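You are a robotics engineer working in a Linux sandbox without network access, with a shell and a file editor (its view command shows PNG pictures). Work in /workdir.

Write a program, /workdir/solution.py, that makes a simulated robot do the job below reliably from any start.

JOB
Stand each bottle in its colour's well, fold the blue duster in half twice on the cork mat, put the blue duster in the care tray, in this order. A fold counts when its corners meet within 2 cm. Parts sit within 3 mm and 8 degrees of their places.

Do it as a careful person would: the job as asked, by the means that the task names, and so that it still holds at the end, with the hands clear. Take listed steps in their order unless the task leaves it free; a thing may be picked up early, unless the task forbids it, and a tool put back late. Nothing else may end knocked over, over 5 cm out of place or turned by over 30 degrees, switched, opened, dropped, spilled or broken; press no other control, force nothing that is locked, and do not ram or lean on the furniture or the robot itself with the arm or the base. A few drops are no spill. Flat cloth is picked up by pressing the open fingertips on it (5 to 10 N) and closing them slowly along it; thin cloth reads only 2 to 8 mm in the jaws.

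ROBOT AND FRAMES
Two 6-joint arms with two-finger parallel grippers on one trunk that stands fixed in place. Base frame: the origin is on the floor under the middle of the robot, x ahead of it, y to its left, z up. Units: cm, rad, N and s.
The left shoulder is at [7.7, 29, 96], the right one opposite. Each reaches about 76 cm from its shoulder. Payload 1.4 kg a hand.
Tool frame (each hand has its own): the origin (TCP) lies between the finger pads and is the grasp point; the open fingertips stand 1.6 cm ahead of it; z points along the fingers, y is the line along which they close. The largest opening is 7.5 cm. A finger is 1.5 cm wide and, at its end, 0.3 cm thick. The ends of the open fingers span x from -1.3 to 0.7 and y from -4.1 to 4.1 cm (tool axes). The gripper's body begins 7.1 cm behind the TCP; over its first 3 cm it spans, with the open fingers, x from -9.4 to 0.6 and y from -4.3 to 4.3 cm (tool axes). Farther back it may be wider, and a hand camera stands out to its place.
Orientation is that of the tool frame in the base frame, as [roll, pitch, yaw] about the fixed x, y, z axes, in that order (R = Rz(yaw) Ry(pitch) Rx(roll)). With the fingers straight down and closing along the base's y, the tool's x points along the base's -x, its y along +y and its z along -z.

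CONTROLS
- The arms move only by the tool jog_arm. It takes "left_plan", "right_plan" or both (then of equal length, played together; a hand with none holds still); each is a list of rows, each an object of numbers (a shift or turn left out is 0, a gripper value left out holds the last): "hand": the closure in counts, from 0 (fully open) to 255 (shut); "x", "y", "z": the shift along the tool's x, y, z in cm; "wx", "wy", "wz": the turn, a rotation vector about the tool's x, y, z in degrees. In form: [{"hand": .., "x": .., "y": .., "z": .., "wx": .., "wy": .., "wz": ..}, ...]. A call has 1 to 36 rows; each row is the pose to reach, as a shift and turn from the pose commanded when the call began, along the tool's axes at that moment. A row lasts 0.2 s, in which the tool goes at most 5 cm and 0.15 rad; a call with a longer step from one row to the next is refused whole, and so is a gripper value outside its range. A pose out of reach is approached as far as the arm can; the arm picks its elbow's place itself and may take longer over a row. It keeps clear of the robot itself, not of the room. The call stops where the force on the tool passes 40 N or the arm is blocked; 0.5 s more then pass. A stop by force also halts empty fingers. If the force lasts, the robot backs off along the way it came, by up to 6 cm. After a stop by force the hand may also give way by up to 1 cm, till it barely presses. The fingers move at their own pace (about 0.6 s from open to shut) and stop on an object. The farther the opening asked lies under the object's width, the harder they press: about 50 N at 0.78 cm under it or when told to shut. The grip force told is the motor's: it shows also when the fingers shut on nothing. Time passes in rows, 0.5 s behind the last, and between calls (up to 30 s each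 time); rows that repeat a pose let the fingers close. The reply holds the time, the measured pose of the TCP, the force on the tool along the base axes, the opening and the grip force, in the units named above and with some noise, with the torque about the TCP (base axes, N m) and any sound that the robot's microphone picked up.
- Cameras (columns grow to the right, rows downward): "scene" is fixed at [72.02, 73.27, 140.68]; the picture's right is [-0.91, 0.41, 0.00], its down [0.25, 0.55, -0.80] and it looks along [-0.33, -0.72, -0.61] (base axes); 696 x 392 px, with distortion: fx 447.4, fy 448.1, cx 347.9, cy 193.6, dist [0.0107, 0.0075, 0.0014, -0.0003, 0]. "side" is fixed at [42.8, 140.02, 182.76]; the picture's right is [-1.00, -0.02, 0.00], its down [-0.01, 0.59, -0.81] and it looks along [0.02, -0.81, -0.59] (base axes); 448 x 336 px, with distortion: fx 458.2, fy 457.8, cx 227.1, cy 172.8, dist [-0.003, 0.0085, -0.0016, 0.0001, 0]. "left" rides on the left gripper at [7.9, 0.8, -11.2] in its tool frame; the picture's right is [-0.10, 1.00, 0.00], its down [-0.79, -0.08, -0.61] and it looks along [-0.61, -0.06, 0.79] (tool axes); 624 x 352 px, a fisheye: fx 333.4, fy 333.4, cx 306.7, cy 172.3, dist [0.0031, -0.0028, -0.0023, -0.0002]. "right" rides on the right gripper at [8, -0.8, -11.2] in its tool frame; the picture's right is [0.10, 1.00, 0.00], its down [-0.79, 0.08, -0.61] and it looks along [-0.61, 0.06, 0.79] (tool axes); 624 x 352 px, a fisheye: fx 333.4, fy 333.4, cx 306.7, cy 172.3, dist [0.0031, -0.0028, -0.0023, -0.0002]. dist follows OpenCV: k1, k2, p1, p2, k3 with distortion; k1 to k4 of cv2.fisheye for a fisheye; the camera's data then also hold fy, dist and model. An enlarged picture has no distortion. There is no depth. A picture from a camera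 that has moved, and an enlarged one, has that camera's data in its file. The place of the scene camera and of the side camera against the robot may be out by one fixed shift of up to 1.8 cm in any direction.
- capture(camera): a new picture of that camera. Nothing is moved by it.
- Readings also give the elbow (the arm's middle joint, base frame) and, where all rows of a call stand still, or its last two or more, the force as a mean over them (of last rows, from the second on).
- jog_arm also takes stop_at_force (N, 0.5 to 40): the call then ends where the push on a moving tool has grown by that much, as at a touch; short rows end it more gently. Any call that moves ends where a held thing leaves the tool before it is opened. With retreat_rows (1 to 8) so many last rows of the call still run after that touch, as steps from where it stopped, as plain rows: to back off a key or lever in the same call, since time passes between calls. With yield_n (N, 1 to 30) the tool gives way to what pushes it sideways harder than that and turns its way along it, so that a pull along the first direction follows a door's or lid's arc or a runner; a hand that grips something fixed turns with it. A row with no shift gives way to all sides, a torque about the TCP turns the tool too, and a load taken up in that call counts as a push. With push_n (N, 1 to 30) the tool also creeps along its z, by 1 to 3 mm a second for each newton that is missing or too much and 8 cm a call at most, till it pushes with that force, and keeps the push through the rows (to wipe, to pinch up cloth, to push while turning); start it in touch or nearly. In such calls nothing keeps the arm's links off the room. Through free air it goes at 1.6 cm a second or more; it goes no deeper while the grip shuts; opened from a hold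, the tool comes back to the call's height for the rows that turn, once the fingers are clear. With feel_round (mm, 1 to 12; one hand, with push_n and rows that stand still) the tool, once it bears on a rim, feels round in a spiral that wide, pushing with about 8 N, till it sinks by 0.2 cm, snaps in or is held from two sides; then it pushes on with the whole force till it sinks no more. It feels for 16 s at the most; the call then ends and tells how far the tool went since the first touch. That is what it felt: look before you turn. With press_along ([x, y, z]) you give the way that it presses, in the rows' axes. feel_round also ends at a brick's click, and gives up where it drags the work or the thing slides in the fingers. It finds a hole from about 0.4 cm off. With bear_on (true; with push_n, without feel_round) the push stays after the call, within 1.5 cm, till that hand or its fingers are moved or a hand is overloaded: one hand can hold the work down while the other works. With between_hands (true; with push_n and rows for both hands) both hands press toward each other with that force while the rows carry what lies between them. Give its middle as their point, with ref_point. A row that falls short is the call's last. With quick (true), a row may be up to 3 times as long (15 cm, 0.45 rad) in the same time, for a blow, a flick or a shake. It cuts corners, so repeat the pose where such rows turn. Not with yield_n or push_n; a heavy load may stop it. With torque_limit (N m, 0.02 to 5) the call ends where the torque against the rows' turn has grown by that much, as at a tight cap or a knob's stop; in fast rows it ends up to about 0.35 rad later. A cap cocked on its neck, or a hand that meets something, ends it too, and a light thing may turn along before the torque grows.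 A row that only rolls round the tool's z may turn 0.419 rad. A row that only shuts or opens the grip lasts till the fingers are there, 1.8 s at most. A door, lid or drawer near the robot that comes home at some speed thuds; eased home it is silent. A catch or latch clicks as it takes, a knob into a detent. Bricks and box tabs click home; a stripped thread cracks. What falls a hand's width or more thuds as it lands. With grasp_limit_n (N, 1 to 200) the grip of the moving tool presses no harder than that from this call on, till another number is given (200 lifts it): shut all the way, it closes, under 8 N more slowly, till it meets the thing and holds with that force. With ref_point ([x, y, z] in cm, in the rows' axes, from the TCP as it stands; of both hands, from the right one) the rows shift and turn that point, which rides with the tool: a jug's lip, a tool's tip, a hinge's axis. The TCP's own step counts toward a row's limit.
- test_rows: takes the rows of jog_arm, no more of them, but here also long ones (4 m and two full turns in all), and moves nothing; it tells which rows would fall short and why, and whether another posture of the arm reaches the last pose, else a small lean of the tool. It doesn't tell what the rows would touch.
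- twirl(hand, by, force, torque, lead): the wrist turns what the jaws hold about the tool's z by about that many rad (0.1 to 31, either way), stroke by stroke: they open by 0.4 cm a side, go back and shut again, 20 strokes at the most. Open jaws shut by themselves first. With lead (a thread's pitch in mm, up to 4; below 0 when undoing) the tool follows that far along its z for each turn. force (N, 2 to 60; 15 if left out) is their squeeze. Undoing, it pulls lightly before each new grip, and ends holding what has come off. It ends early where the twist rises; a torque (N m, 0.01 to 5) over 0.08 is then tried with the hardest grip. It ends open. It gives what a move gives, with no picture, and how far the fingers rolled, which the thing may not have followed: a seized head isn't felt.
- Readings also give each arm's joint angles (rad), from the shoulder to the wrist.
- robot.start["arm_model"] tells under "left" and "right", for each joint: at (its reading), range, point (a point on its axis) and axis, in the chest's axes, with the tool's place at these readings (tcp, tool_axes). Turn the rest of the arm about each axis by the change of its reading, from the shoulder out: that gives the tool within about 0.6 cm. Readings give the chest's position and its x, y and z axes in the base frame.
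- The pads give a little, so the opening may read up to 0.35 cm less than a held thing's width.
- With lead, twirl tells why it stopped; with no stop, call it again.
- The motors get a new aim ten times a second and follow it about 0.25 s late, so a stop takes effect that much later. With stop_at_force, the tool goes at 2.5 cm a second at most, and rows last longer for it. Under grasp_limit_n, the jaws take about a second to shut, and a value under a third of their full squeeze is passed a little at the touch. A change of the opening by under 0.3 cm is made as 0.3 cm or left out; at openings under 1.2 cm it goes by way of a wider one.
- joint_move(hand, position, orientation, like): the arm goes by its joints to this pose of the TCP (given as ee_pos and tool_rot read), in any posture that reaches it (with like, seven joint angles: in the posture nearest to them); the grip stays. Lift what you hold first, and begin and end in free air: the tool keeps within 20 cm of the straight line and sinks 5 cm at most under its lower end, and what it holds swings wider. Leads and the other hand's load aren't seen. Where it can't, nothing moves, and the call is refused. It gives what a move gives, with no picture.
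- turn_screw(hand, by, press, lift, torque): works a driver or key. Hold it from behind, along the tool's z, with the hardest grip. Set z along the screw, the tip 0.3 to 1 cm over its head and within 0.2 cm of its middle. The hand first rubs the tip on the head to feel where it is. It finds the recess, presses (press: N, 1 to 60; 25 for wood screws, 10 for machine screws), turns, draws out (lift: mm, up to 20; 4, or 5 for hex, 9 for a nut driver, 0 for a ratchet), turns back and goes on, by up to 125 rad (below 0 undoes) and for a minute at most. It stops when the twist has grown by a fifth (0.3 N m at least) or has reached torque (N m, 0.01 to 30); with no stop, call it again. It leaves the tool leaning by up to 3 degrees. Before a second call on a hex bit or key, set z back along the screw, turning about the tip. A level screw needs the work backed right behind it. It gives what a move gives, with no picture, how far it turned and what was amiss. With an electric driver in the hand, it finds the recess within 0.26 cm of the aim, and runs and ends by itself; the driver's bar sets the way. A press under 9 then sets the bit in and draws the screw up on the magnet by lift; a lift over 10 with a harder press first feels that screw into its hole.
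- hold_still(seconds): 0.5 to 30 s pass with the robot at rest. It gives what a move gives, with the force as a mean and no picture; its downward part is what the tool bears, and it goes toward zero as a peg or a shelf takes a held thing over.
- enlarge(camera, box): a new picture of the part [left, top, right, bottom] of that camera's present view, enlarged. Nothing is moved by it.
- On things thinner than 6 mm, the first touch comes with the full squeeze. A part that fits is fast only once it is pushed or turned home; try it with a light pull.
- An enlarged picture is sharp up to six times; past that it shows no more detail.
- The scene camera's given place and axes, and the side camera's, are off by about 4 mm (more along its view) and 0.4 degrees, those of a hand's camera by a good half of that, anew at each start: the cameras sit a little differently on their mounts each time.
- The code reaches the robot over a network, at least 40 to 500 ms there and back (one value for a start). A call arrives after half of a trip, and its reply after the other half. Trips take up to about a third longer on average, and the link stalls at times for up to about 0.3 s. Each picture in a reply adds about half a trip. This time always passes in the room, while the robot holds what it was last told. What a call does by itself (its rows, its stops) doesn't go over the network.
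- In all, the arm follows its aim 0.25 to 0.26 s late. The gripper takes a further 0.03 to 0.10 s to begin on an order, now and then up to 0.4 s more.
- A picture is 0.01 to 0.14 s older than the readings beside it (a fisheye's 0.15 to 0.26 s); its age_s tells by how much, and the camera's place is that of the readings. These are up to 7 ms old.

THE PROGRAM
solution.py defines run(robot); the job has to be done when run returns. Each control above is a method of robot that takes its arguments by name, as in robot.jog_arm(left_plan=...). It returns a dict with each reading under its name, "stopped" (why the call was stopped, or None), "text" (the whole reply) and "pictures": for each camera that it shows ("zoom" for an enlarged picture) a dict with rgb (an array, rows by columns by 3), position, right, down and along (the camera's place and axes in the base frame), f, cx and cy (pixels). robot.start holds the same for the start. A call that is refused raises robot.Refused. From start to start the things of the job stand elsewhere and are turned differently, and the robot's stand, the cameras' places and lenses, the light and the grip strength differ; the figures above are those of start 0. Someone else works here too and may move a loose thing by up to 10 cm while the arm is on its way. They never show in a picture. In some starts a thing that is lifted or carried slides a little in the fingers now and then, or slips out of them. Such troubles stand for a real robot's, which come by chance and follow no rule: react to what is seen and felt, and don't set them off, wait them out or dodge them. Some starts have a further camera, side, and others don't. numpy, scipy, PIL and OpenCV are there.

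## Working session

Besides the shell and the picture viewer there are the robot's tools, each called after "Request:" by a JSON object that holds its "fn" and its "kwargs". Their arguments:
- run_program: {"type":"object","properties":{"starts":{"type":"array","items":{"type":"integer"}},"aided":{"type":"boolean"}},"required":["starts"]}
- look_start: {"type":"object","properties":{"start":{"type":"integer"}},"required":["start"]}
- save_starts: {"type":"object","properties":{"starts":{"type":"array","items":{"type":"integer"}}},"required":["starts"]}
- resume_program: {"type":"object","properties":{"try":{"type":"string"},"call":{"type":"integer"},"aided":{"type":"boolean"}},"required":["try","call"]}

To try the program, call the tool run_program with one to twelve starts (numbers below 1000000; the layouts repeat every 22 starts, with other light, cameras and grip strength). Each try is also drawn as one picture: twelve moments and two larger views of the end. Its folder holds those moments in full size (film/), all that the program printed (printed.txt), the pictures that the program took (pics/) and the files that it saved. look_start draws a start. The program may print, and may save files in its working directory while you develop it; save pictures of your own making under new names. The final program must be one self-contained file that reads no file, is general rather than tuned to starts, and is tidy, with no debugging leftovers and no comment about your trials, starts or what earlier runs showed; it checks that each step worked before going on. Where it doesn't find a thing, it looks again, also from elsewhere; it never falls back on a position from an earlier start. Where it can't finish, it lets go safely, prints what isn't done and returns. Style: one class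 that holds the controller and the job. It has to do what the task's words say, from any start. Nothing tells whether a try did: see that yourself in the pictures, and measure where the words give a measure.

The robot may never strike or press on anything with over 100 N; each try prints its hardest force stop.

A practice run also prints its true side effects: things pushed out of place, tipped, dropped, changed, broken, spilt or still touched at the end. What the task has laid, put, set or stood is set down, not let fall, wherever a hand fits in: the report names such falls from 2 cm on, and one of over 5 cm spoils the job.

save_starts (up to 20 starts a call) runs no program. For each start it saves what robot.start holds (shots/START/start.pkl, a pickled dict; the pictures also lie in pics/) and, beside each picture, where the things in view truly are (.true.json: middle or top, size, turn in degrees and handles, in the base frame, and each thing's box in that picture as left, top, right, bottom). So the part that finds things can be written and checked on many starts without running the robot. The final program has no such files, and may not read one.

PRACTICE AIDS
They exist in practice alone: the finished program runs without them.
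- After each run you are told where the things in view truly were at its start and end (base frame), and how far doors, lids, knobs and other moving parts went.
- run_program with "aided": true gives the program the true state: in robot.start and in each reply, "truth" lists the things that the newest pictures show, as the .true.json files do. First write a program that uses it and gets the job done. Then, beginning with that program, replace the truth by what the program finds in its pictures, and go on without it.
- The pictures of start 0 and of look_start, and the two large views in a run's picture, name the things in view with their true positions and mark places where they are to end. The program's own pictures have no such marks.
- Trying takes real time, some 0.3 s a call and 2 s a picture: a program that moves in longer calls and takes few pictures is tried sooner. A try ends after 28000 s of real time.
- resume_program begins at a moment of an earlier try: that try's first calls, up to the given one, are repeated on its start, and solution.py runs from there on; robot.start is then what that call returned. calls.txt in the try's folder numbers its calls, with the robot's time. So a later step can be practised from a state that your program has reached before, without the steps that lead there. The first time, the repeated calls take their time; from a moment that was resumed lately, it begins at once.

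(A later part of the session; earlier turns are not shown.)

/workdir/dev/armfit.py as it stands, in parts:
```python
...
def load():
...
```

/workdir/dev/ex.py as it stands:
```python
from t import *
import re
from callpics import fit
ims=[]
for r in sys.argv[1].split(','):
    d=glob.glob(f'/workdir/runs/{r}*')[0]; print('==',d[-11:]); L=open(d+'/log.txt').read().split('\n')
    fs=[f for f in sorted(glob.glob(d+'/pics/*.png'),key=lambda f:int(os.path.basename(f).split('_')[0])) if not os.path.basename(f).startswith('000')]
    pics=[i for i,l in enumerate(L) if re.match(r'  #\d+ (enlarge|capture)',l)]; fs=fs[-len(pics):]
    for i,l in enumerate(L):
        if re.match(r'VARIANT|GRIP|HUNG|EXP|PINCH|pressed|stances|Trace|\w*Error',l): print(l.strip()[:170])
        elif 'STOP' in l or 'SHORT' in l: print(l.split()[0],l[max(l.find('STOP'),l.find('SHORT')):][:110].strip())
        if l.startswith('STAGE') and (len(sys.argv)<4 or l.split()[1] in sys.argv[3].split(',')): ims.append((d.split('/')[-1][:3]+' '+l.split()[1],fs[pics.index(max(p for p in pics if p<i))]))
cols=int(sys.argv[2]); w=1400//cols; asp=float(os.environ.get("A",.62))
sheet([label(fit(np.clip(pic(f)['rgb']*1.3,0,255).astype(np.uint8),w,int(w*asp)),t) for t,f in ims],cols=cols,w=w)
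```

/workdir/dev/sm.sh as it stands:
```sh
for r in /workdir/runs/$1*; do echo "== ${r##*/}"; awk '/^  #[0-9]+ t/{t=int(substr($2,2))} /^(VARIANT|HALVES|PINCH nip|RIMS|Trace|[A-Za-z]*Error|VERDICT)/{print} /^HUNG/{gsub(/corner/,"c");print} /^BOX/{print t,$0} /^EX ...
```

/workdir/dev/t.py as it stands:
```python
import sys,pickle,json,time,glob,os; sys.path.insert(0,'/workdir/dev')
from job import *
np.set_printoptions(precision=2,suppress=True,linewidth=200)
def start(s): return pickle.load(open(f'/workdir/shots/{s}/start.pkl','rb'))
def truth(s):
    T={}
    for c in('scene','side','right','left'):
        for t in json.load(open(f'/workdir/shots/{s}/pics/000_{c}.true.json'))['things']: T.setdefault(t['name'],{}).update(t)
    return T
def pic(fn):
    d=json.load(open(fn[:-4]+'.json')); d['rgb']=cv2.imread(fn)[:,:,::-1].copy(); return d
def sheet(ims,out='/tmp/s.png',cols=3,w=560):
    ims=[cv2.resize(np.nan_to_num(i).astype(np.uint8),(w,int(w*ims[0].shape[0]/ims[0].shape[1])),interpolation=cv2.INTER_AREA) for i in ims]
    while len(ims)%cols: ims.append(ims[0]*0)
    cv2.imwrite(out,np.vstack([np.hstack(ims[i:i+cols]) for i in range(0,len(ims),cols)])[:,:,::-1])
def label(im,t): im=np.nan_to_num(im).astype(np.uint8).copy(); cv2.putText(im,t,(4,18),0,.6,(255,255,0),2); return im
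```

```bash
cd /workdir/dev; A=.62 python3 ex.py 091_start157,091_start154 4 ridge,walked2,pinched2,hung2,laid2,survey2,peek | grep -E "==|EXP (laid2|hung2|pinched2|survey2)"
```

```text
== 91_start157
EXP pinched2 ((-4.20, 9.60, 0.70), (-4.40, 9.40, 0.40), (4.70, -12.40, 0.10), (4.20, -11.90, 0.60)) d [ 0.3  0.7 23.  23.1 23.6 23.7] 3D [ 0.9 23.7]
EXP hung2 ((-0.90, 2.90, 4.60), (-1.20, 1.50, 4.10), (-0.70, 0.20, 4.20), (-0.60, -0.40, 5.20)) d [0.6 1.4 1.4 2.  2.7 3.3] 3D [1.4 3.4]
EXP laid2 ((0.50, -0.20, 0.70), (0.70, -1.30, 0.50), (0.50, -1.90, 0.30), (1.20, -3.10, 0.50)) d [0.6 1.1 1.4 1.7 1.9 3. ] 3D [1.1 3. ]
EXP survey2 ((0.60, -0.40, 0.90), (0.70, -1.30, 0.60), (0.50, -1.90, 0.30), (1.20, -3.10, 0.50)) d [0.6 0.9 1.4 1.5 1.9 2.8] 3D [1.  2.8]
== 91_start154
EXP pinched2 ((-1.50, -14.60, 0.10), (0.70, -12.00, 0.10), (-7.30, 7.30, 0.20), (-11.00, 6.70, 0.10)) d [ 3.4  3.7 20.9 22.1 22.7 23.3] 3D [ 3.7 23.3]
EXP hung2 ((-8.10, 1.00, 2.70), (-5.00, -0.10, 4.80), (-6.50, 3.60, 7.30), (-7.80, 0.20, 5.90)) d [0.9 2.8 3.1 3.3 3.6 4. ] 3D [3.3 5.5]
EXP laid2 ((-4.80, -0.20, 1.60), (-1.90, -4.40, 0.10), (-3.50, -1.70, 2.50), (-5.30, -2.80, 0.20)) d [2.  2.1 2.6 3.1 3.8 5.1] 3D [3.  5.3]
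EXP survey2 ((-4.90, -0.20, 1.60), (-1.90, -4.40, 0.10), (-3.40, -1.60, 2.40), (-5.40, -2.80, 0.20)) d [2.1 2.3 2.6 3.2 3.8 5.2] 3D [3.  5.4]
```

View /tmp/s.png

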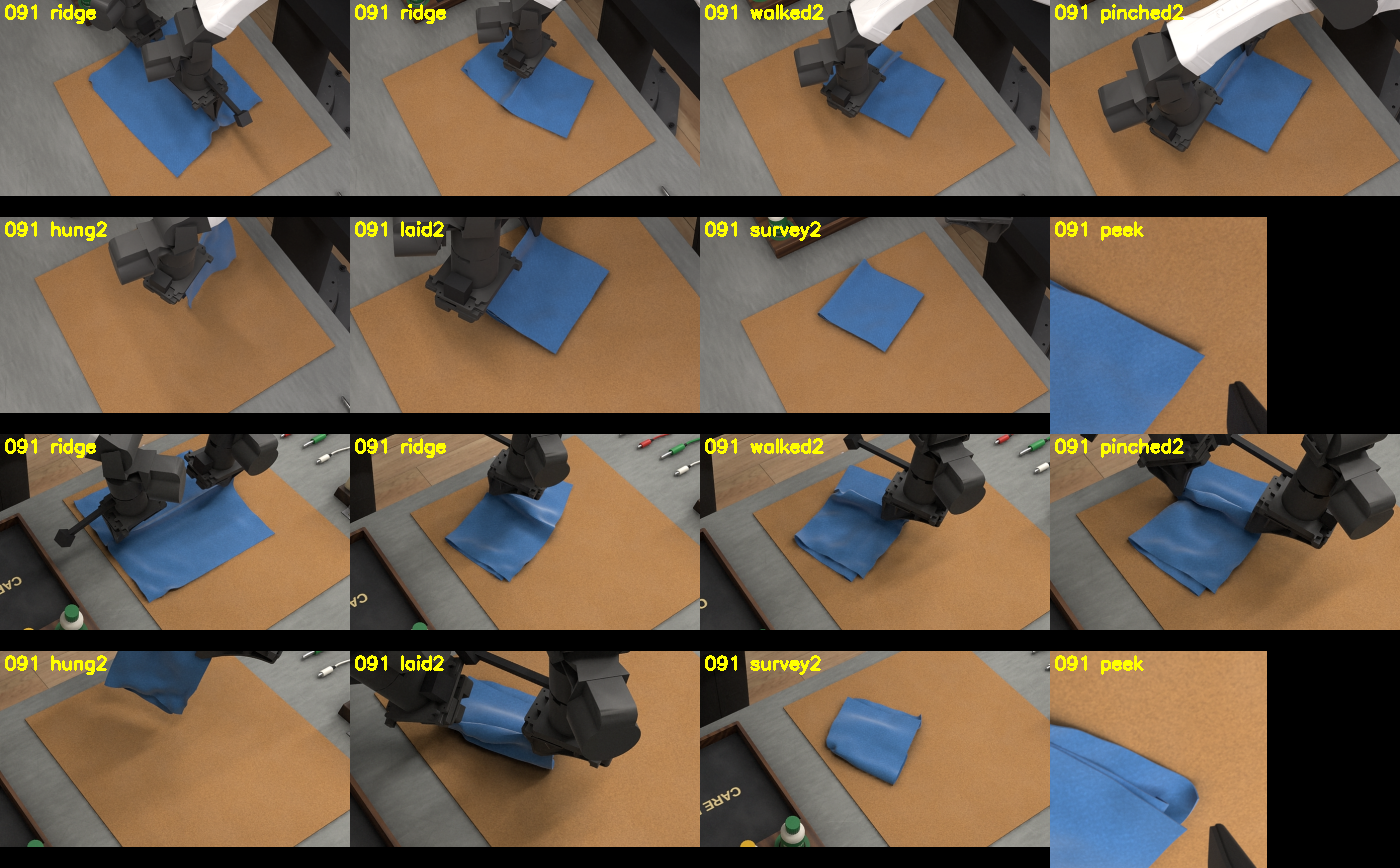

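```bash
cd /workdir; for n in 086 087 088 089 090; do for r in runs/${n}*; do if grep -q "EXP laid2" $r/log.txt; then echo "== $r"; grep -E "^(VARIANT|EXP (survey1|hung2|laid2|survey2|tray|done3|in3)|PINCH nip|RIMS|HALVES)" $r/log.txt | cut -c1-175 | sed 's/ 3D.*//' ; fi; done; done | head -150
```

```text
== runs/090_start133
VARIANT {} 01:39:55
EXP survey1 ((-11.20, 12.50, 0.10), (2.90, -12.40, 0.60), (4.00, -14.30, 0.20), (-10.20, 11.50, 0.10)) d [ 1.4  2.2 27.3 28.6 29.4 30.8]
PINCH nip left 0.32 [-10.93  -4.74   1.1 ]
PINCH nip left 0.32 [-7.45 -2.92  1.22]
RIMS [12.6 13. ] 13.95 [8.9] [6.8]
PINCH nip left 0.38 [-5.5  -2.13  1.2 ]
PINCH nip right 0.35 [-14.73  -6.68   1.42]
EXP hung2 ((-6.00, 2.60, 3.50), (-4.50, -0.10, 8.70), (-6.60, -0.90, 5.00), (-6.20, -0.20, 2.80)) d [0.8 1.7 2.2 2.8 3.1 3.6]
EXP laid2 ((-4.70, 0.70, 1.40), (-1.20, -6.10, 0.30), (-5.00, -2.90, 0.10), (-5.80, -0.30, 0.10)) d [1.5 2.7 3.6 5.  7.4 7.6]
EXP survey2 ((-4.70, 0.70, 1.40), (-1.20, -6.00, 0.20), (-5.00, -2.90, 0.10), (-5.80, -0.30, 0.10)) d [1.5 2.7 3.6 4.9 7.3 7.6]
EXP in3 ((1.30, -34.20, 0.40), (-2.30, -39.90, 0.40), (-7.30, -31.50, 2.40), (-5.60, -31.20, 4.00)) d [1.7 6.7 7.5 9.  9.3 9.8]
EXP tray ((1.30, -34.20, 0.40), (-2.30, -39.90, 0.40), (-7.30, -31.50, 2.40), (-5.60, -31.20, 3.90)) d [1.7 6.7 7.5 9.  9.3 9.8]
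```

```bash
cd /workdir; sed -n '/def fold_strip/,/def stow/p' bak/src_088/60_fold.py; sed -n '/def raise_ridge/,/def fold_strip/p' bak/src_088/60_fold.py | head -60
```

```text
    def fold_strip(self, duster, box):
        """Turn the halved duster's left half over onto its right half, as a page is turned.
        Tells whether it came to that."""
        v, length = self.v, DUSTER_SIDE - 0.2
        if not self.take_end(duster, box):
            return False
        drawn = max(min(12, self.mat[1] + MAT_SIDE / 2 - HALF_SIDE - 4) - box.at(0.5, 0)[1], 3)
        self.sweep({"left": self.tip("left")[:2]}, box.left, [(drawn, 1.6)], {"left": self.stance("left")})
        self.duster_place = duster.middle + drawn * box.left
        box = box_of(self.survey_duster("left"))
        self.stage("drawn2", at=self.duster_place, size=34)
        held = self.tip("left")[:2]
        radius = (held - box.at(0.5, 0)) @ box.left - length / 2
        self.note("PAGE", box.at(0.5, 0) - self.mat[:2], np.degrees(bearing(box.ahead)), box.size, radius, (held - box.at(0.5, 0)) @ box.ahead)
        lane, facing = {"left": held - radius * box.left}, bearing(box.ahead)
        self.sweep(lane, box.left, [(0.8 * radius, 0.45 * radius), (0.4 * radius, 0.8 * radius), (0, 0.88 * radius)],
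                   {"left": np.r_[0.25 * box.left, facing]})
        self.stage("top2", at=box.at(0.5, 0.25), size=28)
        wishes = {"left": np.r_[v["end_lean"] * box.left, facing]}
        self.sweep(lane, -box.left, [(0.4 * radius, 0.75 * radius), (0.78 * radius, 0.45 * radius),
                                     (radius + v["beyond"], v["end_height"])], wishes)
        self.stage("down2", at=box.at(0.5, 0.25), size=22)
        held = self.holds_duster("left")
        self.release({"left": -3.5 * box.left}, 3.0)
        self.duster_place = box.at(0.5, 0) + HALF_SIDE / 2 * box.left
        return held

    def turn_over(self, duster, box):
        """Lift the folded duster by its last crease and lay it down with that toward the tray.
        Tells whether it came to that."""
        spot = scoop(box.at(self.v["part2"], 1), -box.left, self.v["bite3"], 3.6, bearing(box.ahead), step=0.3)
        if not self.try_pinch({"left": spot}, duster, 1.5):
            return False
        self.stage("pinched_turn", at=duster.middle, size=22)
        if self.v["turn"] == "flip":
            place = self.work_place() + [HALF_SIDE / 2 + 1, 6]
            self.sweep({"left": spot.anchor}, -box.left, [(1, 6), (4, 12), (7, 17)], {"left": upright(0)}, 3)
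            self.sweep({"left": place}, across(AHEAD), [(15, 17)], {"left": upright(0)}, 3)
            self.stage("hung_turn", at=place + [0, 15], size=34)
            self.sweep({"left": place}, across(AHEAD), [(13.5, 14), (8.5, 8), (3.5, 4), (0, 2.8)], {"left": np.array([0, 0.3, 0])}, 3)
            way = -across(AHEAD)
        else:
            pivot = spot.anchor - 9 * box.left
            self.lead({"left": [self.on_mat(pivot + 9.5 * direction(bearing(box.left) - angle), 7) for angle in (0, 0.6, 1.2, 1.8, 2.4)]},
                      {"left": upright(-2.2)}, 2.5)
            way = direction(-1.9)
            self.stage("hung_turn", at=pivot, size=34)
            place = self.tip("left")[:2] + 9 * way
            self.sweep({"left": place}, way, [(-4, 4.5), (0, 2.8)], {"left": upright(-2.2)})
        held = self.holds_duster("left")
        self.release({"left": 1.5 * way}, 3.0)
        self.duster_place = place - 6 * way
        return held

    def stow(self, duster, box):
```

```bash
cd /workdir; ls runs | tail -90 | tr '\n' ' '; for n in 083 084 085 086 087 088 089; do for r in runs/${n}*; do if grep -qE "EXP (survey2|tray)" $r/log.txt; then echo "== $r"; grep -E "^(VARIANT|EXP (survey1|hung2|down2|survey2|tray))" $r/log.txt | cut -c1-175 | sed 's/ 3D.*//' ; fi; done; done | head -120
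```

```text
080_start11 081_start11 082_start44 082_start45 082_start46 082_start47 082_start48 082_start49 082_start50 082_start51 082_start52 082_start54 082_start59 082_start65 083_start45 084_start45 085_start45 086_start66 086_start67 086_start68 086_start69 086_start70 086_start71 086_start72 086_start73 086_start74 086_start76 086_start81 086_start87 087_start88 087_start89 087_start90 087_start91 087_start92 087_start93 087_start94 087_start95 087_start96 087_start97 087_start98 087_start99 088_start110 088_start111 088_start112 088_start113 088_start114 088_start115 088_start116 088_start117 088_start118 088_start119 088_start120 088_start131 089_start132 089_start133 089_start134 089_start135 089_start136 089_start137 089_start138 089_start139 089_start140 089_start141 089_start142 089_start153 090_start133 091_start154 091_start155 091_start156 091_start157 091_start158 091_start159 091_start160 091_start161 091_start162 091_start163 091_start164 091_start175 092_start176 092_start177 092_start178 092_start179 092_start180 092_start181 092_start182 092_start183 092_start184 092_start185 092_start186 092_start197 == runs/086_start66
VARIANT {iron: 1}
EXP survey1 ((-4.60, 9.80, 0.10), (-4.90, -19.20, 0.70), (-4.50, -20.00, 0.70), (-4.80, 8.10, 1.30)) d [ 0.9  1.7 27.3 28.1 29.  29.8]
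EXP survey1 ((-4.50, 9.40, 0.10), (-4.80, -19.00, 0.20), (-4.60, -19.80, 0.20), (-3.80, 8.60, 1.30)) d [ 0.8  1.1 27.6 28.4 28.4 29.2]
EXP hung2 ((-5.00, 2.30, 5.00), (-4.80, 1.70, 5.40), (-4.10, 0.80, 6.00), (-4.70, 4.60, 6.00)) d [0.6 1.1 1.7 2.3 2.9 3.8]
EXP survey2 ((-3.50, -0.50, 0.10), (-4.20, -1.80, 0.10), (-3.30, -2.40, 0.10), (-3.50, -0.90, 1.40)) d [0.4 1.1 1.1 1.5 1.5 1.9]
EXP tray ((-3.10, -34.70, 0.40), (-2.50, -35.30, 0.40), (-1.90, -35.90, 0.40), (-3.30, -35.50, 2.30)) d [0.8 0.8 0.8 0.8 1.5 1.7]
== runs/087_start89
VARIANT {bite0: 2.60, bite: 2.30, irons: ((0.70, 7, 0), (0.70, 7, 8))}
EXP survey1 ((-3.90, 10.20, 0.10), (-3.30, -18.00, 0.10), (-3.10, -19.30, 0.70), (-3.20, 9.50, 0.10)) d [ 1.   1.3 27.5 28.2 28.8 29.5]
EXP hung2 ((-6.00, 1.70, 4.00), (-3.80, 4.30, 6.10), (-3.80, 2.10, 6.20), (-4.80, 4.20, 5.60)) d [1.  2.2 2.2 2.3 2.8 3.4]
EXP survey2 ((-8.60, -0.20, 0.10), (-3.70, -2.00, 0.20), (-4.20, -2.20, 0.10), (-4.00, -0.50, 0.10)) d [0.5 1.5 1.7 4.6 4.8 5.2]
EXP tray ((-8.20, -33.30, 1.10), (-2.50, -35.30, 0.90), (-2.70, -36.00, 0.40), (-5.00, -34.20, 0.60)) d [0.7 2.7 2.9 3.3 6.  6.1]
== runs/087_start91
VARIANT {bite: 2.90, irons: ((0.70, 7, 8), (0.70, 14, 2))}
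EXP survey1 ((0.90, 9.50, 0.90), (0.50, 8.90, 0.50), (-0.80, -18.80, 0.10), (-0.20, -18.30, 2.70)) d [ 0.7  0.8 27.2 27.7 27.8 28.4]
EXP hung2 ((0.10, 6.90, 8.70), (0.80, 4.60, 8.00), (-0.10, 4.40, 5.00), (-0.60, 0.50, 6.60)) d [0.9 2.4 2.5 3.9 4.3 6.4]
EXP survey2 ((1.30, -3.20, 1.40), (0.70, -4.80, 0.80), (0.20, -0.30, 1.20), (0.80, -4.40, 0.60)) d [0.4 1.3 1.7 3.1 4.1 4.5]
== runs/087_start93
VARIANT {bite0: 2.30, bite: 1.80, irons: ((0.70, 7, 8), (0.70, 14, 2))}
EXP survey1 ((-3.90, -19.30, 0.90), (-3.60, 9.70, 0.80), (-4.70, 10.00, 0.10), (-4.30, -19.00, 0.20)) d [ 0.5  1.1 28.7 29.  29.  29.3]
EXP hung2 ((-4.20, -0.40, 4.70), (-4.20, 4.90, 7.00), (-4.50, 2.20, 6.30), (-3.60, 1.30, 3.70)) d [1.3 1.8 2.6 2.7 3.6 5.3]
EXP survey2 ((-2.30, -1.80, 0.10), (-2.10, -2.80, 1.60), (-2.30, -2.50, 0.80), (-2.80, 0.40, 0.10)) d [0.4 0.7 1.  2.3 2.9 3.3]
== runs/087_start94
VARIANT {bite: 2.90, irons: ((-1.40, 7, 0), (1.50, 7, 8))}
EXP survey1 ((1.90, -19.40, 1.00), (1.80, -20.00, 0.10), (2.20, 9.60, 0.30), (1.30, 8.20, 1.10)) d [ 0.6  1.7 27.6 28.2 29.  29.6]
EXP hung2 ((1.60, 2.10, 5.60), (1.20, 2.80, 4.60), (1.60, 5.40, 4.80), (0.30, 6.20, 6.90)) d [0.8 1.5 2.6 3.3 3.5 4.3]
EXP survey2 ((2.70, -2.20, 0.10), (2.20, -1.90, 0.20), (3.30, -0.30, 0.30), (2.20, -1.80, 1.30)) d [0.1 0.6 0.6 1.9 1.9 2. ]
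EXP tray ((-2.10, -34.70, 0.40), (-2.90, -34.20, 0.50), (-2.30, -32.70, 0.90), (-3.10, -35.90, 1.80)) d [0.9 1.6 1.6 1.7 2.  3.3]
== runs/087_start95
VARIANT {bite0: 2.60, bite: 2.30, irons: ((-1.40, 7, 0), (1.50, 7, 8))}
EXP survey1 ((1.70, -19.20, 0.50), (1.10, -17.70, 0.60), (-0.20, 11.70, 0.20), (0.70, 8.40, 1.00)) d [ 1.6  3.4 26.1 27.6 29.4 31. ]
EXP hung2 ((1.00, 1.50, 5.50), (0.30, 2.30, 6.40), (1.70, 4.60, 3.30), (0.30, 6.50, 7.10)) d [1.1 2.4 2.7 3.2 4.2 5. ]
EXP survey2 ((2.30, -5.60, 0.10), (2.20, -4.00, 0.20), (2.70, 1.00, 0.10), (3.00, -1.90, 1.30)) d [1.6 2.2 2.9 3.8 5.  6.6]
== runs/087_start96
VARIANT {bite0: 2.30, bite: 1.80, irons: ((-1.40, 7, 0), (1.50, 7, 8))}
EXP survey1 ((-2.80, -19.50, 0.10), (-2.80, -19.70, 0.30), (-2.10, 9.20, 1.00), (-2.30, 9.80, 0.40)) d [ 0.2  0.6 28.7 28.9 29.3 29.5]
EXP hung2 ((-4.00, 3.80, 4.10), (-3.70, 2.60, 4.70), (-3.60, 5.50, 5.10), (-3.80, 4.50, 4.10)) d [0.7 1.  1.2 1.7 1.9 2.9]
EXP survey2 ((-2.60, -0.50, 0.10), (-4.60, -0.90, 0.10), (-1.20, -0.70, 0.90), (-1.50, -0.10, 0.40)) d [0.7 1.2 1.4 2.  3.2 3.4]
EXP tray ((-2.10, -35.60, 0.80), (-2.60, -35.50, 0.60), (-1.40, -36.10, 1.60), (-1.40, -35.60, 1.50)) d [0.5 0.5 0.7 0.9 1.2 1.3]
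== runs/087_start97
VARIANT {bite: 2.90, irons: ((-1.40, 12, 0), (-1.40, 12, 0))}
EXP survey1 ((-3.90, -19.40, 0.30), (-5.10, -19.00, 0.10), (-4.30, 10.10, 0.10), (-4.60, 9.30, 1.40)) d [ 0.9  1.3 28.3 28.7 29.1 29.5]
EXP hung2 ((-4.80, 2.30, 5.40), (-6.60, 3.60, 4.60), (-6.60, 4.50, 1.30), (-7.90, 6.20, 5.60)) d [0.9 2.1 2.2 2.8 2.9 5. ]
EXP survey2 ((-3.80, -2.20, 0.10), (-5.50, -1.20, 0.10), (-6.30, 2.80, 0.10), (-5.50, -0.40, 1.30)) d [0.8 2.  2.5 3.3 4.1 5.6]
== runs/087_start98
VARIANT {bite0: 2.60, bite: 2.30, irons: ((-1.40, 12, 0), (-1.40, 12, 0))}
EXP survey1 ((6.80, -19.90, 0.90), (6.60, -19.80, 0.70), (7.10, 9.40, 0.40), (6.40, 8.10, 1.00)) d [ 0.2  1.5 27.9 28.  29.2 29.3]
EXP hung2 ((6.20, 2.80, 5.20), (6.10, 2.50, 4.70), (5.90, 4.70, 4.50), (4.60, 4.90, 6.30)) d [0.3 1.3 1.9 2.2 2.6 2.8]
EXP survey2 ((7.30, -2.20, 0.10), (6.90, -1.00, 0.10), (7.30, -0.10, 0.20), (6.30, -1.20, 1.20)) d [0.6 1.  1.3 1.4 1.5 2.1]
EXP tray ((-0.40, -37.10, 0.40), (-0.40, -36.40, 0.40), (-0.60, -36.20, 1.00), (-1.90, -37.30, 1.80)) d [0.3 0.7 0.9 1.5 1.7 1.7]
== runs/087_start99
VARIANT {bite0: 2.30, bite: 1.80, irons: ((-1.40, 12, 0), (-1.40, 12, 0))}
EXP survey1 ((-6.20, 11.70, 0.50), (-6.00, 9.60, 0.30), (-6.60, -19.10, 2.20), (-7.20, -15.90, 0.10)) d [ 2.1  3.3 25.5 27.6 28.7 30.8]
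EXP hung2 ((-3.70, 5.00, 4.20), (-4.90, 6.00, 7.30), (-4.40, 0.90, 6.00), (-1.20, 3.30, 7.70)) d [1.6 3.  4.  4.2 4.6 5.1]
EXP survey2 ((-2.70, -1.10, 0.20), (-3.60, -2.00, 2.20), (-5.10, -3.50, 0.10), (-2.00, -4.50, 1.30)) d [1.3 2.1 3.  3.3 3.4 3.5]
EXP tray ((2.10, -33.60, 2.40), (1.70, -39.50, 1.30), (1.00, -35.30, 0.40), (1.10, -36.40, 2.90)) d [1.1 2.  3.  3.2 4.3 5.9]
== runs/088_start110
VARIANT {}
EXP survey1 ((-2.90, -19.70, 0.50), (-2.90, -19.80, 0.10), (-3.20, 9.90, 0.30), (-3.10, 8.80, 1.50)) d [ 0.1  1.1 28.5 28.6 29.6 29.7]
EXP down2 ((-5.70, -12.30, 0.70), (-5.60, -12.60, 0.10), (-6.60, -7.90, 0.40), (-6.70, -6.80, 0.80)) d [0.3 1.1 4.5 4.8 5.6 5.9]
EXP survey2 ((-5.70, -12.30, 0.70), (-5.60, -12.60, 0.10), (-6.60, -7.90, 0.40), (-6.80, -6.90, 0.90)) d [0.3 1.  4.5 4.8 5.5 5.8]
EXP survey2 ((-4.50, -1.00, 1.30), (-4.80, 0.50, 0.80), (-3.80, -3.40, 0.20), (-5.40, -2.40, 1.00)) d [1.5 1.7 1.9 2.5 3.  4. ]
EXP tray ((-4.30, -34.70, 1.60), (-4.00, -34.80, 1.70), (-3.80, -35.20, 0.40), (-5.30, -35.60, 1.40)) d [0.3 0.4 0.7 1.3 1.5 1.6]
== runs/088_start112
VARIANT {lift: 3.00, lift_lean: 0.30}
EXP survey1 ((-4.40, -20.40, 0.10), (-5.40, -18.50, 0.30), (-8.30, 10.50, 0.40), (-3.30, 8.20, 1.10)) d [ 2.1  5.5 26.8 28.6 29.1 31.1]
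EXP down2 ((-6.10, -12.70, 0.10), (-7.00, -11.20, 0.10), (-7.10, -9.60, 0.90), (-8.20, -11.40, 0.40)) d [1.2 1.6 1.7 2.1 2.5 3.3]
EXP survey2 ((-6.10, -12.70, 0.10), (-7.00, -11.20, 0.10), (-7.10, -10.00, 0.80), (-8.00, -11.30, 0.40)) d [1.  1.2 1.6 1.7 2.4 2.9]
EXP survey2 ((-6.00, -12.50, 0.10), (-7.00, -11.00, 0.10), (-6.20, -9.50, 0.70), (-7.70, -11.10, 0.40)) d [0.7 1.7 1.8 2.2 2.2 3. ]
EXP survey2 ((-5.30, -9.40, 0.10), (-3.20, -0.80, 1.50), (-2.80, -3.90, 0.30), (-6.50, -8.40, 0.20)) d [1.6 3.1 5.8 6.  8.3 8.9]
EXP tray ((-9.90, -26.30, -0.20), (-0.10, -37.00, 0.40), (0.80, -40.50, 0.70), (-10.70, -27.50, 0.00)) d [ 1.4  3.6 14.2 14.5 17.4 17.8]
== runs/088_start113
VARIANT {turn: drag}
EXP survey1 ((2.50, 9.40, 0.30), (1.20, 9.50, 0.20), (1.60, -19.40, 0.10), (1.80, -18.70, 0.40)) d [ 0.7  1.3 28.1 28.2 28.8 28.9]
EXP down2 ((3.00, -13.60, 0.10), (-5.40, -7.00, 1.50), (0.00, -17.30, 0.10), (0.10, -16.40, 0.30)) d [ 0.9  4.   4.8 10.7 10.9 11.6]
EXP survey2 ((3.10, -13.60, 0.10), (-5.30, -8.30, 2.50), (0.00, -17.30, 0.10), (0.20, -16.40, 0.20)) d [ 0.9  4.   4.8  9.8  9.9 10.4]
EXP survey2 ((-12.00, -23.30, -0.10), (-3.00, -23.70, 1.70), (-10.60, -19.20, 0.10), (-10.40, -20.00, 0.30)) d [0.8 3.7 4.3 8.3 8.8 9. ]
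EXP survey2 ((-12.00, -23.30, -0.10), (-3.00, -23.70, 1.70), (-10.60, -19.20, 0.10), (-10.40, -20.00, 0.30)) d [0.8 3.7 4.3 8.3 8.8 9. ]
EXP survey2 ((-12.00, -23.30, -0.20), (-3.00, -23.60, 1.40), (-10.60, -19.20, 0.10), (-10.40, -19.90, 0.30)) d [0.7 3.8 4.3 8.3 8.8 9. ]
EXP survey2 ((-12.00, -23.30, -0.20), (-3.00, -23.60, 1.40), (-10.60, -19.20, 0.10), (-10.40, -19.90, 0.30)) d [0.7 3.8 4.3 8.3 8.8 9. ]
EXP survey2 ((-12.00, -23.30, -0.20), (-3.00, -23.60, 1.40), (-10.60, -19.20, 0.10), (-10.40, -19.90, 0.30)) d [0.7 3.8 4.3 8.3 8.8 9. ]
EXP survey2 ((-12.00, -23.30, -0.20), (-3.00, -23.60, 1.40), (-10.60, -19.20, 0.10), (-10.40, -19.90, 0.30)) d [0.7 3.8 4.3 8.3 8.8 9. ]
EXP survey2 ((-12.00, -23.30, -0.20), (-3.00, -23.60, 1.40), (-10.60, -19.20, 0.10), (-10.40, -19.90, 0.30)) d [0.7 3.8 4.3 8.3 8.8 9. ]
== runs/088_start116
VARIANT {}
EXP survey1 ((1.30, -19.90, 1.30), (1.60, -19.70, 0.30), (1.80, 9.90, 0.20), (1.80, 9.00, 1.20)) d [ 0.4  0.9 28.7 28.9 29.6 29.8]
EXP down2 ((0.10, -17.90, 1.60), (0.20, -19.00, 0.80), (5.70, -0.50, 0.10), (-2.30, -17.50, 3.20)) d [ 1.1  2.4  2.9 18.3 18.8 19.3]
EXP survey2 ((0.20, -17.90, 1.50), (0.20, -19.00, 0.70), (5.70, -0.50, 0.10), (-2.00, -18.30, 0.50)) d [ 1.1  2.2  2.3 18.2 19.3 19.4]
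== runs/088_start119
VARIANT {turn: drag}
EXP survey1 ((-4.70, -20.40, 0.60), (-6.50, -19.80, 0.10), (-4.40, 7.80, 0.20), (-3.40, 8.90, 0.30)) d [ 1.5  1.9 27.7 28.2 28.9 29.3]
EXP down2 ((-5.80, -6.60, 0.50), (-8.20, -7.30, 0.50), (-6.70, -6.50, 1.70), (-7.90, -8.20, 0.80)) d [0.9 0.9 1.7 2.1 2.5 2.6]
EXP survey2 ((-5.80, -6.60, 0.50), (-8.10, -7.30, 0.20), (-6.30, -6.80, 0.40), (-7.00, -8.30, 0.10)) d [0.5 1.5 1.7 1.9 2.1 2.4]
EXP survey2 ((-20.70, -13.00, 0.10), (-18.60, -10.80, 0.60), (-20.90, -14.90, 0.30), (-21.30, -12.70, 0.30)) d [0.7 1.9 2.2 3.  3.3 4.7]
EXP tray ((-15.00, -33.50, 0.40), (-12.20, -33.30, 0.90), (-17.60, -37.20, 0.40), (-15.40, -33.00, 0.60)) d [0.6 2.8 3.2 4.5 4.7 6.7]
```

```bash
cd /workdir/dev; sh sm.sh 092 | awk '/^==/{p=($2~/179|183|185|186|197|176/)} p' | cut -c1-125
```

```text
== 092_start176
VARIANT {}
17 BOX 0 None None [ 0.22 -8.45] 3.12 [ 9.13 17.65] 0.75 [2.64 2.58 0.46 0.3 ]
HUNG span 34.1 left w0.42 c1 d2.0 right w0.18 c3 d2.1
88 BOX 0 left None [-11.28 -16.71] 2.10 [13.59 29.42] 0.75 [0.12 1.23 4.99 3.96]
HUNG span 20.8 left w0.39 c1 d2.0 right w0.15 c0 d0.6
143 BOX 0 right None [-17.85 -15.06] -10.73 [23.37 27.64] 0.93 [3.34 0.18 1.56 0.11]
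HUNG span 25.0 left w0.18 c3 d0.5 right w0.15 c0 d0.7
192 BOX 0 None 0 [-20.62 -19.22] 0.95 [29.35 29.3 ] 1.00 [0.13 0.64 1.23 0.46]
217 BOX 0 None 0 [-20.55 -19.18] 0.48 [29.14 29.44] 1.00 [0.21 0.65 1.46 0.33]
243 BOX 0 None 0 [-20.66 -18.99] 0.00 [29. 29.4] 1.00 [0.14 0.42 1.98 0.28]
268 BOX 0 None 0 [-20.6 -19.06] 0.00 [29. 29.4] 0.99 [0.14 0.57 2.12 0.28]
HUNG span 26.6 left w0.21 c3 d1.9 right w0.18 c0 d1.7
328 BOX 0 None None [-18.57 -19.31] 4.70 [28.2 29.68] 0.97 [ 0.28 0.53 2.67 -0.04]
HUNG span 26.2 left w0.21 c3 d0.9 right w0.18 c0 d2.6
Traceback (most recent call last):
== 092_start179
VARIANT {lean1: 0.85, lean2: 0.90, bias2: 1.00}
15 BOX 0 None None [ 1.06 -18.24] 39.70 [16.95 14.28] 0.78 [0.71 5.18 0.02 0.67]
HUNG span 33.8 left w0.4 c1 d1.0 right w0.16 c3 d0.2
73 BOX 0 left None [ 4.75 -18.15] 43.03 [20.62 26.53] 0.73 [ 0.87 8.91 -0.02 1.15]
137 BOX 0 None None [ 4.01 -17.84] 41.19 [21.89 27.32] 0.74 [1.14 9.72 0.72 0.73]
HUNG span 35.2 left w0.3 c1 d1.7 right w0.18 c3 d0.7
193 BOX 0 left None [-14.73 1.33] -42.92 [25.45 20.16] 0.77 [8.91 0.48 2.09 0.76]
HUNG span 22.5 left w0.28 c1 d2.0 right w0.2 c2 d1.7
245 BOX 0 right None [-14.95 -10.42] -16.90 [25.39 24.96] 0.96 [3.3 0.24 0.29 0.68]
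HUNG span 26.8 left w0.16 c3 d0.7 right w0.2 c2 d1.7
293 BOX 0 None 0 [-14.27 -19.91] 3.09 [29.45 29.46] 1.00 [0.36 1.62 0.45 0.21]
318 BOX 0 None 0 [-14.09 -19.97] 3.54 [29.48 29.45] 0.99 [0.38 1.88 0.46 0.18]
Traceback (most recent call last):
== 092_start183
VARIANT {lean1: 0.85, walk: ((5, 1.20), (9, 1.50), (12.50, 1.30)), lean2: 0.90, bias2: 1.00}
12 BOX 0 None None [-13.2 -10.37] -24.54 [ 9.61 20.95] 0.82 [1.82 1.84 1.43 1.21]
HUNG span 40.1 left w0.16 c1 d0.6 right w0.16 c3 d0.4
58 BOX 0 left None [-16.75 -0.82] -41.36 [28.63 28.11] 0.77 [12.43 -0.41 -1.35 0.85]
HUNG span 27.4 left w0.16 c1 d0.7 right w0.12 c2 d0.4
98 BOX 0 right 0 [-15.66 -14.95] -11.11 [28.64 29.06] 0.98 [2.75 2.59 0.33 0.38]
107 BOX 0 None 0 [-16.05 -14.99] -12.53 [28.74 29.22] 0.98 [ 2.42 -0.25 0.32 0.78]
142 BOX 0 None 0 [-16.35 -15.31] -12.80 [28.95 29.57] 1.00 [1.44 0.12 0.28 0.17]
162 BOX 0 None 0 [-16.35 -15.31] -12.90 [29. 29.53] 1.00 [1.39 0.25 0.33 0.26]
182 BOX 0 None 0 [-16.4 -15.14] -13.51 [29.02 29.44] 1.00 [1.35 0.27 0.25 0.09]
HALVES left 6.60 6.80 -0.20
HALVES right 7.10 7.30 -0.20
228 BOX 1 None 1 [-10.32 -19.39] 0.80 [14.67 29.68] 1.01 [0.47 0.69 0.12 0.47]
 EXP survey1 [ 0.2 0.7 28.4 28.6 29.1 29.3]
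HALVES left 6.10 7.83 -1.73
263 BOX 1 None None [-11.81 -17.51] -0.49 [15.09 27.19] 0.96 [0.61 0.8 0.45 0.79]
 EXP survey1 [ 0.2 0.6 27.3 27.5 27.9 28.1]
HUNG span 27.1 left w0.16 c1 d12.6 right w0.22 c2 d11.1
312 BOX 0 left None [ 0.55 -18.93] -6.34 [11.37 30.28] 0.94 [1. 0.39 0.92 1.43]
HUNG span 33.9 left w0.16 c0 d10.7 right w0.18 c3 d0.8
Traceback (most recent call last):
== 092_start185
VARIANT {lean2: 0.90}
11 BOX 0 None None [ 2.16 -16.76] 10.98 [ 6.93 21.36] 0.89 [0.83 1.52 0.37 0.33]
HUNG span 30.2 left w0.43 c1 d3.1 right w0.15 c3 d3.4
62 BOX 0 left None [-11.32 -2.79] -37.97 [24.46 22.43] 0.75 [ 9.67 -1.11 1.2 0.18]
HUNG span 24.0 left w0.39 c1 d3.8 right w0.15 c0 d0.6
117 BOX 0 right None [-15.25 -9.46] -26.57 [22.36 24.32] 0.91 [ 3.79 -0.76 1.89 0.13]
HUNG span 25.3 left w0.17 c3 d0.4 right w0.15 c0 d0.8
155 BOX 0 None 0 [-21.09 -19.23] -1.31 [29.31 29.33] 0.99 [0.18 0.85 1. 0.11]
191 BOX 0 None 0 [-20.8 -19.33] -0.44 [29.28 29.41] 0.98 [0.34 1.52 0.1 0.01]
212 BOX 0 None 0 [-20.65 -19.1 ] 0.00 [29.4 29.2] 0.97 [ 0.57 2.12 0.28 -0. ]
233 BOX 0 None 0 [-20.68 -19.03] 0.00 [29.4 29. ] 0.97 [0.42 2.55 0.14 0. ]
HUNG span 27.4 left w0.17 c3 d0.4 right w0.18 c0 d1.4
282 BOX 0 None 0 [-18.43 -19.38] 0.92 [29.24 29.41] 0.99 [0.13 0.87 1.13 0.03]
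319 BOX 0 None 0 [-18.1 -19.39] 2.17 [29.4 29.29] 0.98 [0.42 1.44 0.27 0.03]
Traceback (most recent call last):
== 092_start186
VARIANT {lean1: 0.85, walk: ((5, 1.20), (9, 1.50), (12.50, 1.30)), bias1: 1.00}
14 BOX 0 None None [ 2.99 -14.25] 9.16 [ 8.32 19.85] 0.78 [ 2.79 2.57 -0.22 0.05]
HUNG span 34.6 left w0.43 c1 d1.3 right w0.14 c3 d1.5
73 BOX 0 left None [ 10.65 -17.35] 39.99 [20.16 24.99] 0.66 [-1.59 10.68 1.63 -0.79]
HUNG span 21.7 left w0.43 c1 d1.2 right w0.12 c0 d0.5
112 BOX 0 right None [ -7.73 -10.9 ] -17.68 [24.86 24.11] 0.93 [-0.27 0.08 2.55 -0.09]
HUNG span 26.9 left w0.17 c3 d0.2 right w0.12 c0 d0.4
153 BOX 0 None 0 [ -8.75 -18.82] 1.89 [29.12 29.27] 1.00 [0.43 0.59 0.48 0.35]
HALVES left 5.57 8.50 -2.93
HALVES right 5.47 7.50 -2.03
206 BOX 0 None None [ -5.9 -19.63] 5.75 [25.59 29.21] 1.00 [0.26 1.13 0.77 0.22]
HUNG span 25.7 left w0.2 c3 d0.3 right w0.17 c0 d0.7
258 BOX 0 None 0 [ -8.49 -18.9 ] 1.55 [29.23 29.41] 0.99 [0.18 1.05 1.63 0.1 ]
302 BOX 0 None 0 [ -8.41 -18.99] 1.57 [29.24 29.44] 0.98 [0.26 2. 1.13 0.18]
Traceback (most recent call last):
== 092_start197
VARIANT {lean1: 0.85, walk: ((6, 1.10)), lean2: 0.90}
13 BOX 0 None None [ 0.29 -17.85] 6.12 [11.36 21.05] 0.88 [-0.15 1.87 2.55 2.32]
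HUNG span 29.3 left w0.23 c1 d4.9 right w0.23 c3 d5.1
68 BOX 0 left None [ 3.03 -19.45] 38.00 [22.07 26.64] 0.70 [-1.03 11.87 0.25 -1. ]
HUNG span 24.9 left w0.23 c1 d5.4 right w0.13 c0 d0.5
107 BOX 0 right None [-18.78 -6.5 ] -30.19 [24.74 20.68] 0.75 [ 2.47 -1.18 8.44 -0.22]
HUNG span 27.1 left w0.18 c3 d0.4 right w0.13 c0 d0.4
146 BOX 0 None 0 [-19.55 -19.08] 3.81 [29.4 29.26] 1.00 [0.71 0.58 0.9 0.07]
182 BOX 0 None 0 [-19.73 -19.19] 3.93 [29.52 29.54] 0.99 [0.73 0.76 0.32 0.05]
HALVES left 7.17 6.97 0.20
HALVES right 7.33 7.10 0.23
240 BOX 1 None 1 [-15.26 -19.83] 1.20 [14.38 29.48] 0.99 [ 1.15 0.86 -0.17 0.05]
 EXP survey1 [ 0.4 0.7 28.7 28.7 29.2 29.2]
HALVES left 6.97 6.83 0.13
PINCH nip left 0.31 [-9.53 -4.49 0.91] [5.81 0.59 5.77]
RIMS 7.40 7.30
PINCH nip left 0.31 [-13.48 -4.77 1. ] [40.1 0.84 1.2 ]
 EXP lifted2 [0.9 1.6 1.7 2. 2.9 3.4]
 EXP laid2 [0.9 1.9 2.2 2.5 2.8 2.9]
311 BOX 2 None None [-15.48 -19.21] 0.00 [14.4 16.6] 0.93 [0.99 1.84 1.7 1.84]
 EXP survey2 [0.9 2. 2.3 2.5 2.9 3. ]
 EXP lifted2 [ 4.6 5.2 6.1 7. 9.3 10.5]
 EXP laid2 [ 2.7 5.3 7. 7. 7.5 12.8]
346 BOX 2 None None [-13.65 -15.39] -22.38 [10.74 19.4 ] 0.83 [ 4.26 1.24 -0.92 0.25]
 EXP survey2 [ 2.8 5.3 7. 7. 7.5 12.8]
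HUNG span 22.3 left w0.21 c3 d1.6 right w0.21 c2 d14.0
Traceback (most recent call last):
```

```bash
cd /workdir/dev; grep -E "^(CURL|stances|tip off|pressed|seen|lifted|TRUE)" ../runs/092_start185/log.txt | sed -n '/CURL/,$p' | head -50 | cut -c1-170; cat > /tmp/v.py <<'E'
import sys; sys.path.insert(0,'/workdir/dev')
from t import *
import pickle,re
ims=[]
for r,idx in (('092_start185',None),('092_start176',None)):
    L=open(f'/workdir/runs/{r}/log.txt').read().split('\n')
    ns=[int(l.split()[1]) for l in L if l.startswith('MAP')]
    for n in ns[3:7]:
        d=pickle.load(open(f'/workdir/runs/{r}/map{n:03d}.pkl','rb'))
        k=d['corners']; j=np.argmax(k[:,0]-k[:,1]); c=k[j,:2]
        for t in (d['tops'][0],d['tops'][-1]):
            im=cv2.imdecode(t,1); p=((c-d['mat'][:2])/.1+340).astype(int)
            crop=im[max(p[1]-50,0):p[1]+50,max(p[0]-50,0):p[0]+50]
            crop=cv2.resize(crop,(175,175),interpolation=cv2.INTER_CUBIC); cv2.circle(crop,(87,87),3,(255,0,0),-1)
            ims.append(label(np.clip(crop*1.3,0,255).astype(np.uint8),f'{n} z{k[j,2]-d["mat"][2]:.1f}'))
sheet(ims,cols=8,w=175)
E
python3 /tmp/v.py
```

```text
CURL FR c1 before seen 0.85 true [0.4 0.6] z 0.10 diag 39.74
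stances {right: [32.  8. 14.]} 0.17 43.69
seen right [1.  0.6] 0.60 1.15 0.00
tip off right [ 0.01 -0.05  0.6 ] [0.56 0.13 0.25]
pressed right [ 1.23 -1.86  0.14]
lifted 6.59 [ 0.49 -2.95  1.2 ]
CURL NL c3 before seen 1.00 true [0.2 1.2] z 0.10 diag 39.10
stances {left: [ 0.  0. 44.]} 0.00 43.69
seen left [0.2 0. ] 0.15 0.22 0.00
tip off left [-0.02  0.02  0.87] [0.   0.   0.76]
pressed left [-0.3   0.82  0.28]
lifted 6.54 [-2.36  1.79  3.99]
TRUE corners ((-20.60, -19.30, 0.80), (7.60, -18.60, 0.10), (8.90, 9.70, 0.20), (-20.80, 9.90, 0.10)) open 0.98 top 76.20 sides [28.2 28.3 29.7 29.2] n 106
CURL FR c1 before seen 1.52 true [0.9 0.9] z 0.10 diag 40.23
stances {right: [32.  9. 15.]} 0.17 44.56
seen right [1.  0.6] 0.62 1.13 0.00
tip off right [-0.11  0.02  0.8 ] [0.57 0.15 0.27]
pressed right [ 1.32 -1.84  0.1 ]
lifted 6.61 [ 0.54 -2.82  1.06]
TRUE corners ((-20.30, -19.40, 0.70), (7.60, -17.50, 0.10), (8.90, 9.70, 0.20), (-20.80, 9.90, 0.10)) open 0.96 top 76.40 sides [28.  27.2 29.7 29.3] n 119
CURL FR c1 before seen 2.12 true [1.2 1.6] z 0.10 diag 39.46
stances {right: [33. 10. 17.]} 0.16 45.00
seen right [1.  0.6] 0.40 0.96 0.00
tip off right [0.06 0.02 0.98] [0.57 0.17 0.29]
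pressed right [ 2.67 -1.27  0.13]
lifted 6.75 [ 2.32 -2.11  1.37]
TRUE corners ((-20.30, -19.50, 0.70), (7.80, -16.80, 0.10), (8.90, 9.70, 0.20), (-20.80, 9.90, 0.10)) open 0.95 top 76.70 sides [28.2 26.5 29.7 29.4] n 132
stances {right: [ -1.   1. -33.]} 0.01 -33.82
seen right [0. 0.] 0.09 0.09 0.00
tip off right [-0.12  0.1   0.8 ] [-0.02  0.02 -0.58]
pressed right [-0.18 -0.   -0.29]
lifted 0.18 [-0.37  0.01  1.42]
stances {right: [ -2.   1. -33.], left: [ 0.  0. 47.]} 0.00 47.34
seen left [0.2 0. ] 0.02 0.08 0.00
tip off left [-0.12  0.1   0.95] [0.   0.   0.83]
pressed left [-0.07  0.37  0.11]
lifted 0.17 [0.03 0.21 2.67]
TRUE corners ((-18.50, -19.10, 0.60), (10.50, -18.50, 0.10), (10.50, 10.60, 0.20), (-18.40, 9.00, 0.10)) open 0.97 top 75.90 sides [29.  29.1 28.9 28.1] n 158
CURL FR c1 before seen 0.87 true [0.3 0.4] z 0.10 diag 39.89
stances {right: [37. 12. 18.]} 0.18 45.92
seen right [1.2 0.6] 0.63 1.41 0.00
tip off right [-0.04 -0.06  0.7 ] [0.65 0.2  0.3 ]
pressed right [ 1.4  -1.73 -0.07]
lifted 6.55 [ 1.1  -2.5   1.23]
CURL NL c3 before seen 1.13 true [0.5 1. ] z 0.10 diag 39.07
stances {left: [ 0.  0. 46.]} 0.00 45.92
seen left [0.  0.2] 0.13 0.15 0.00
tip off left [ 0.01 -0.06  0.83] [ 0.   -0.    0.81]
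pressed left [-0.68  1.07  0.28]
lifted 6.61 [-2.5   1.94  3.78]
```

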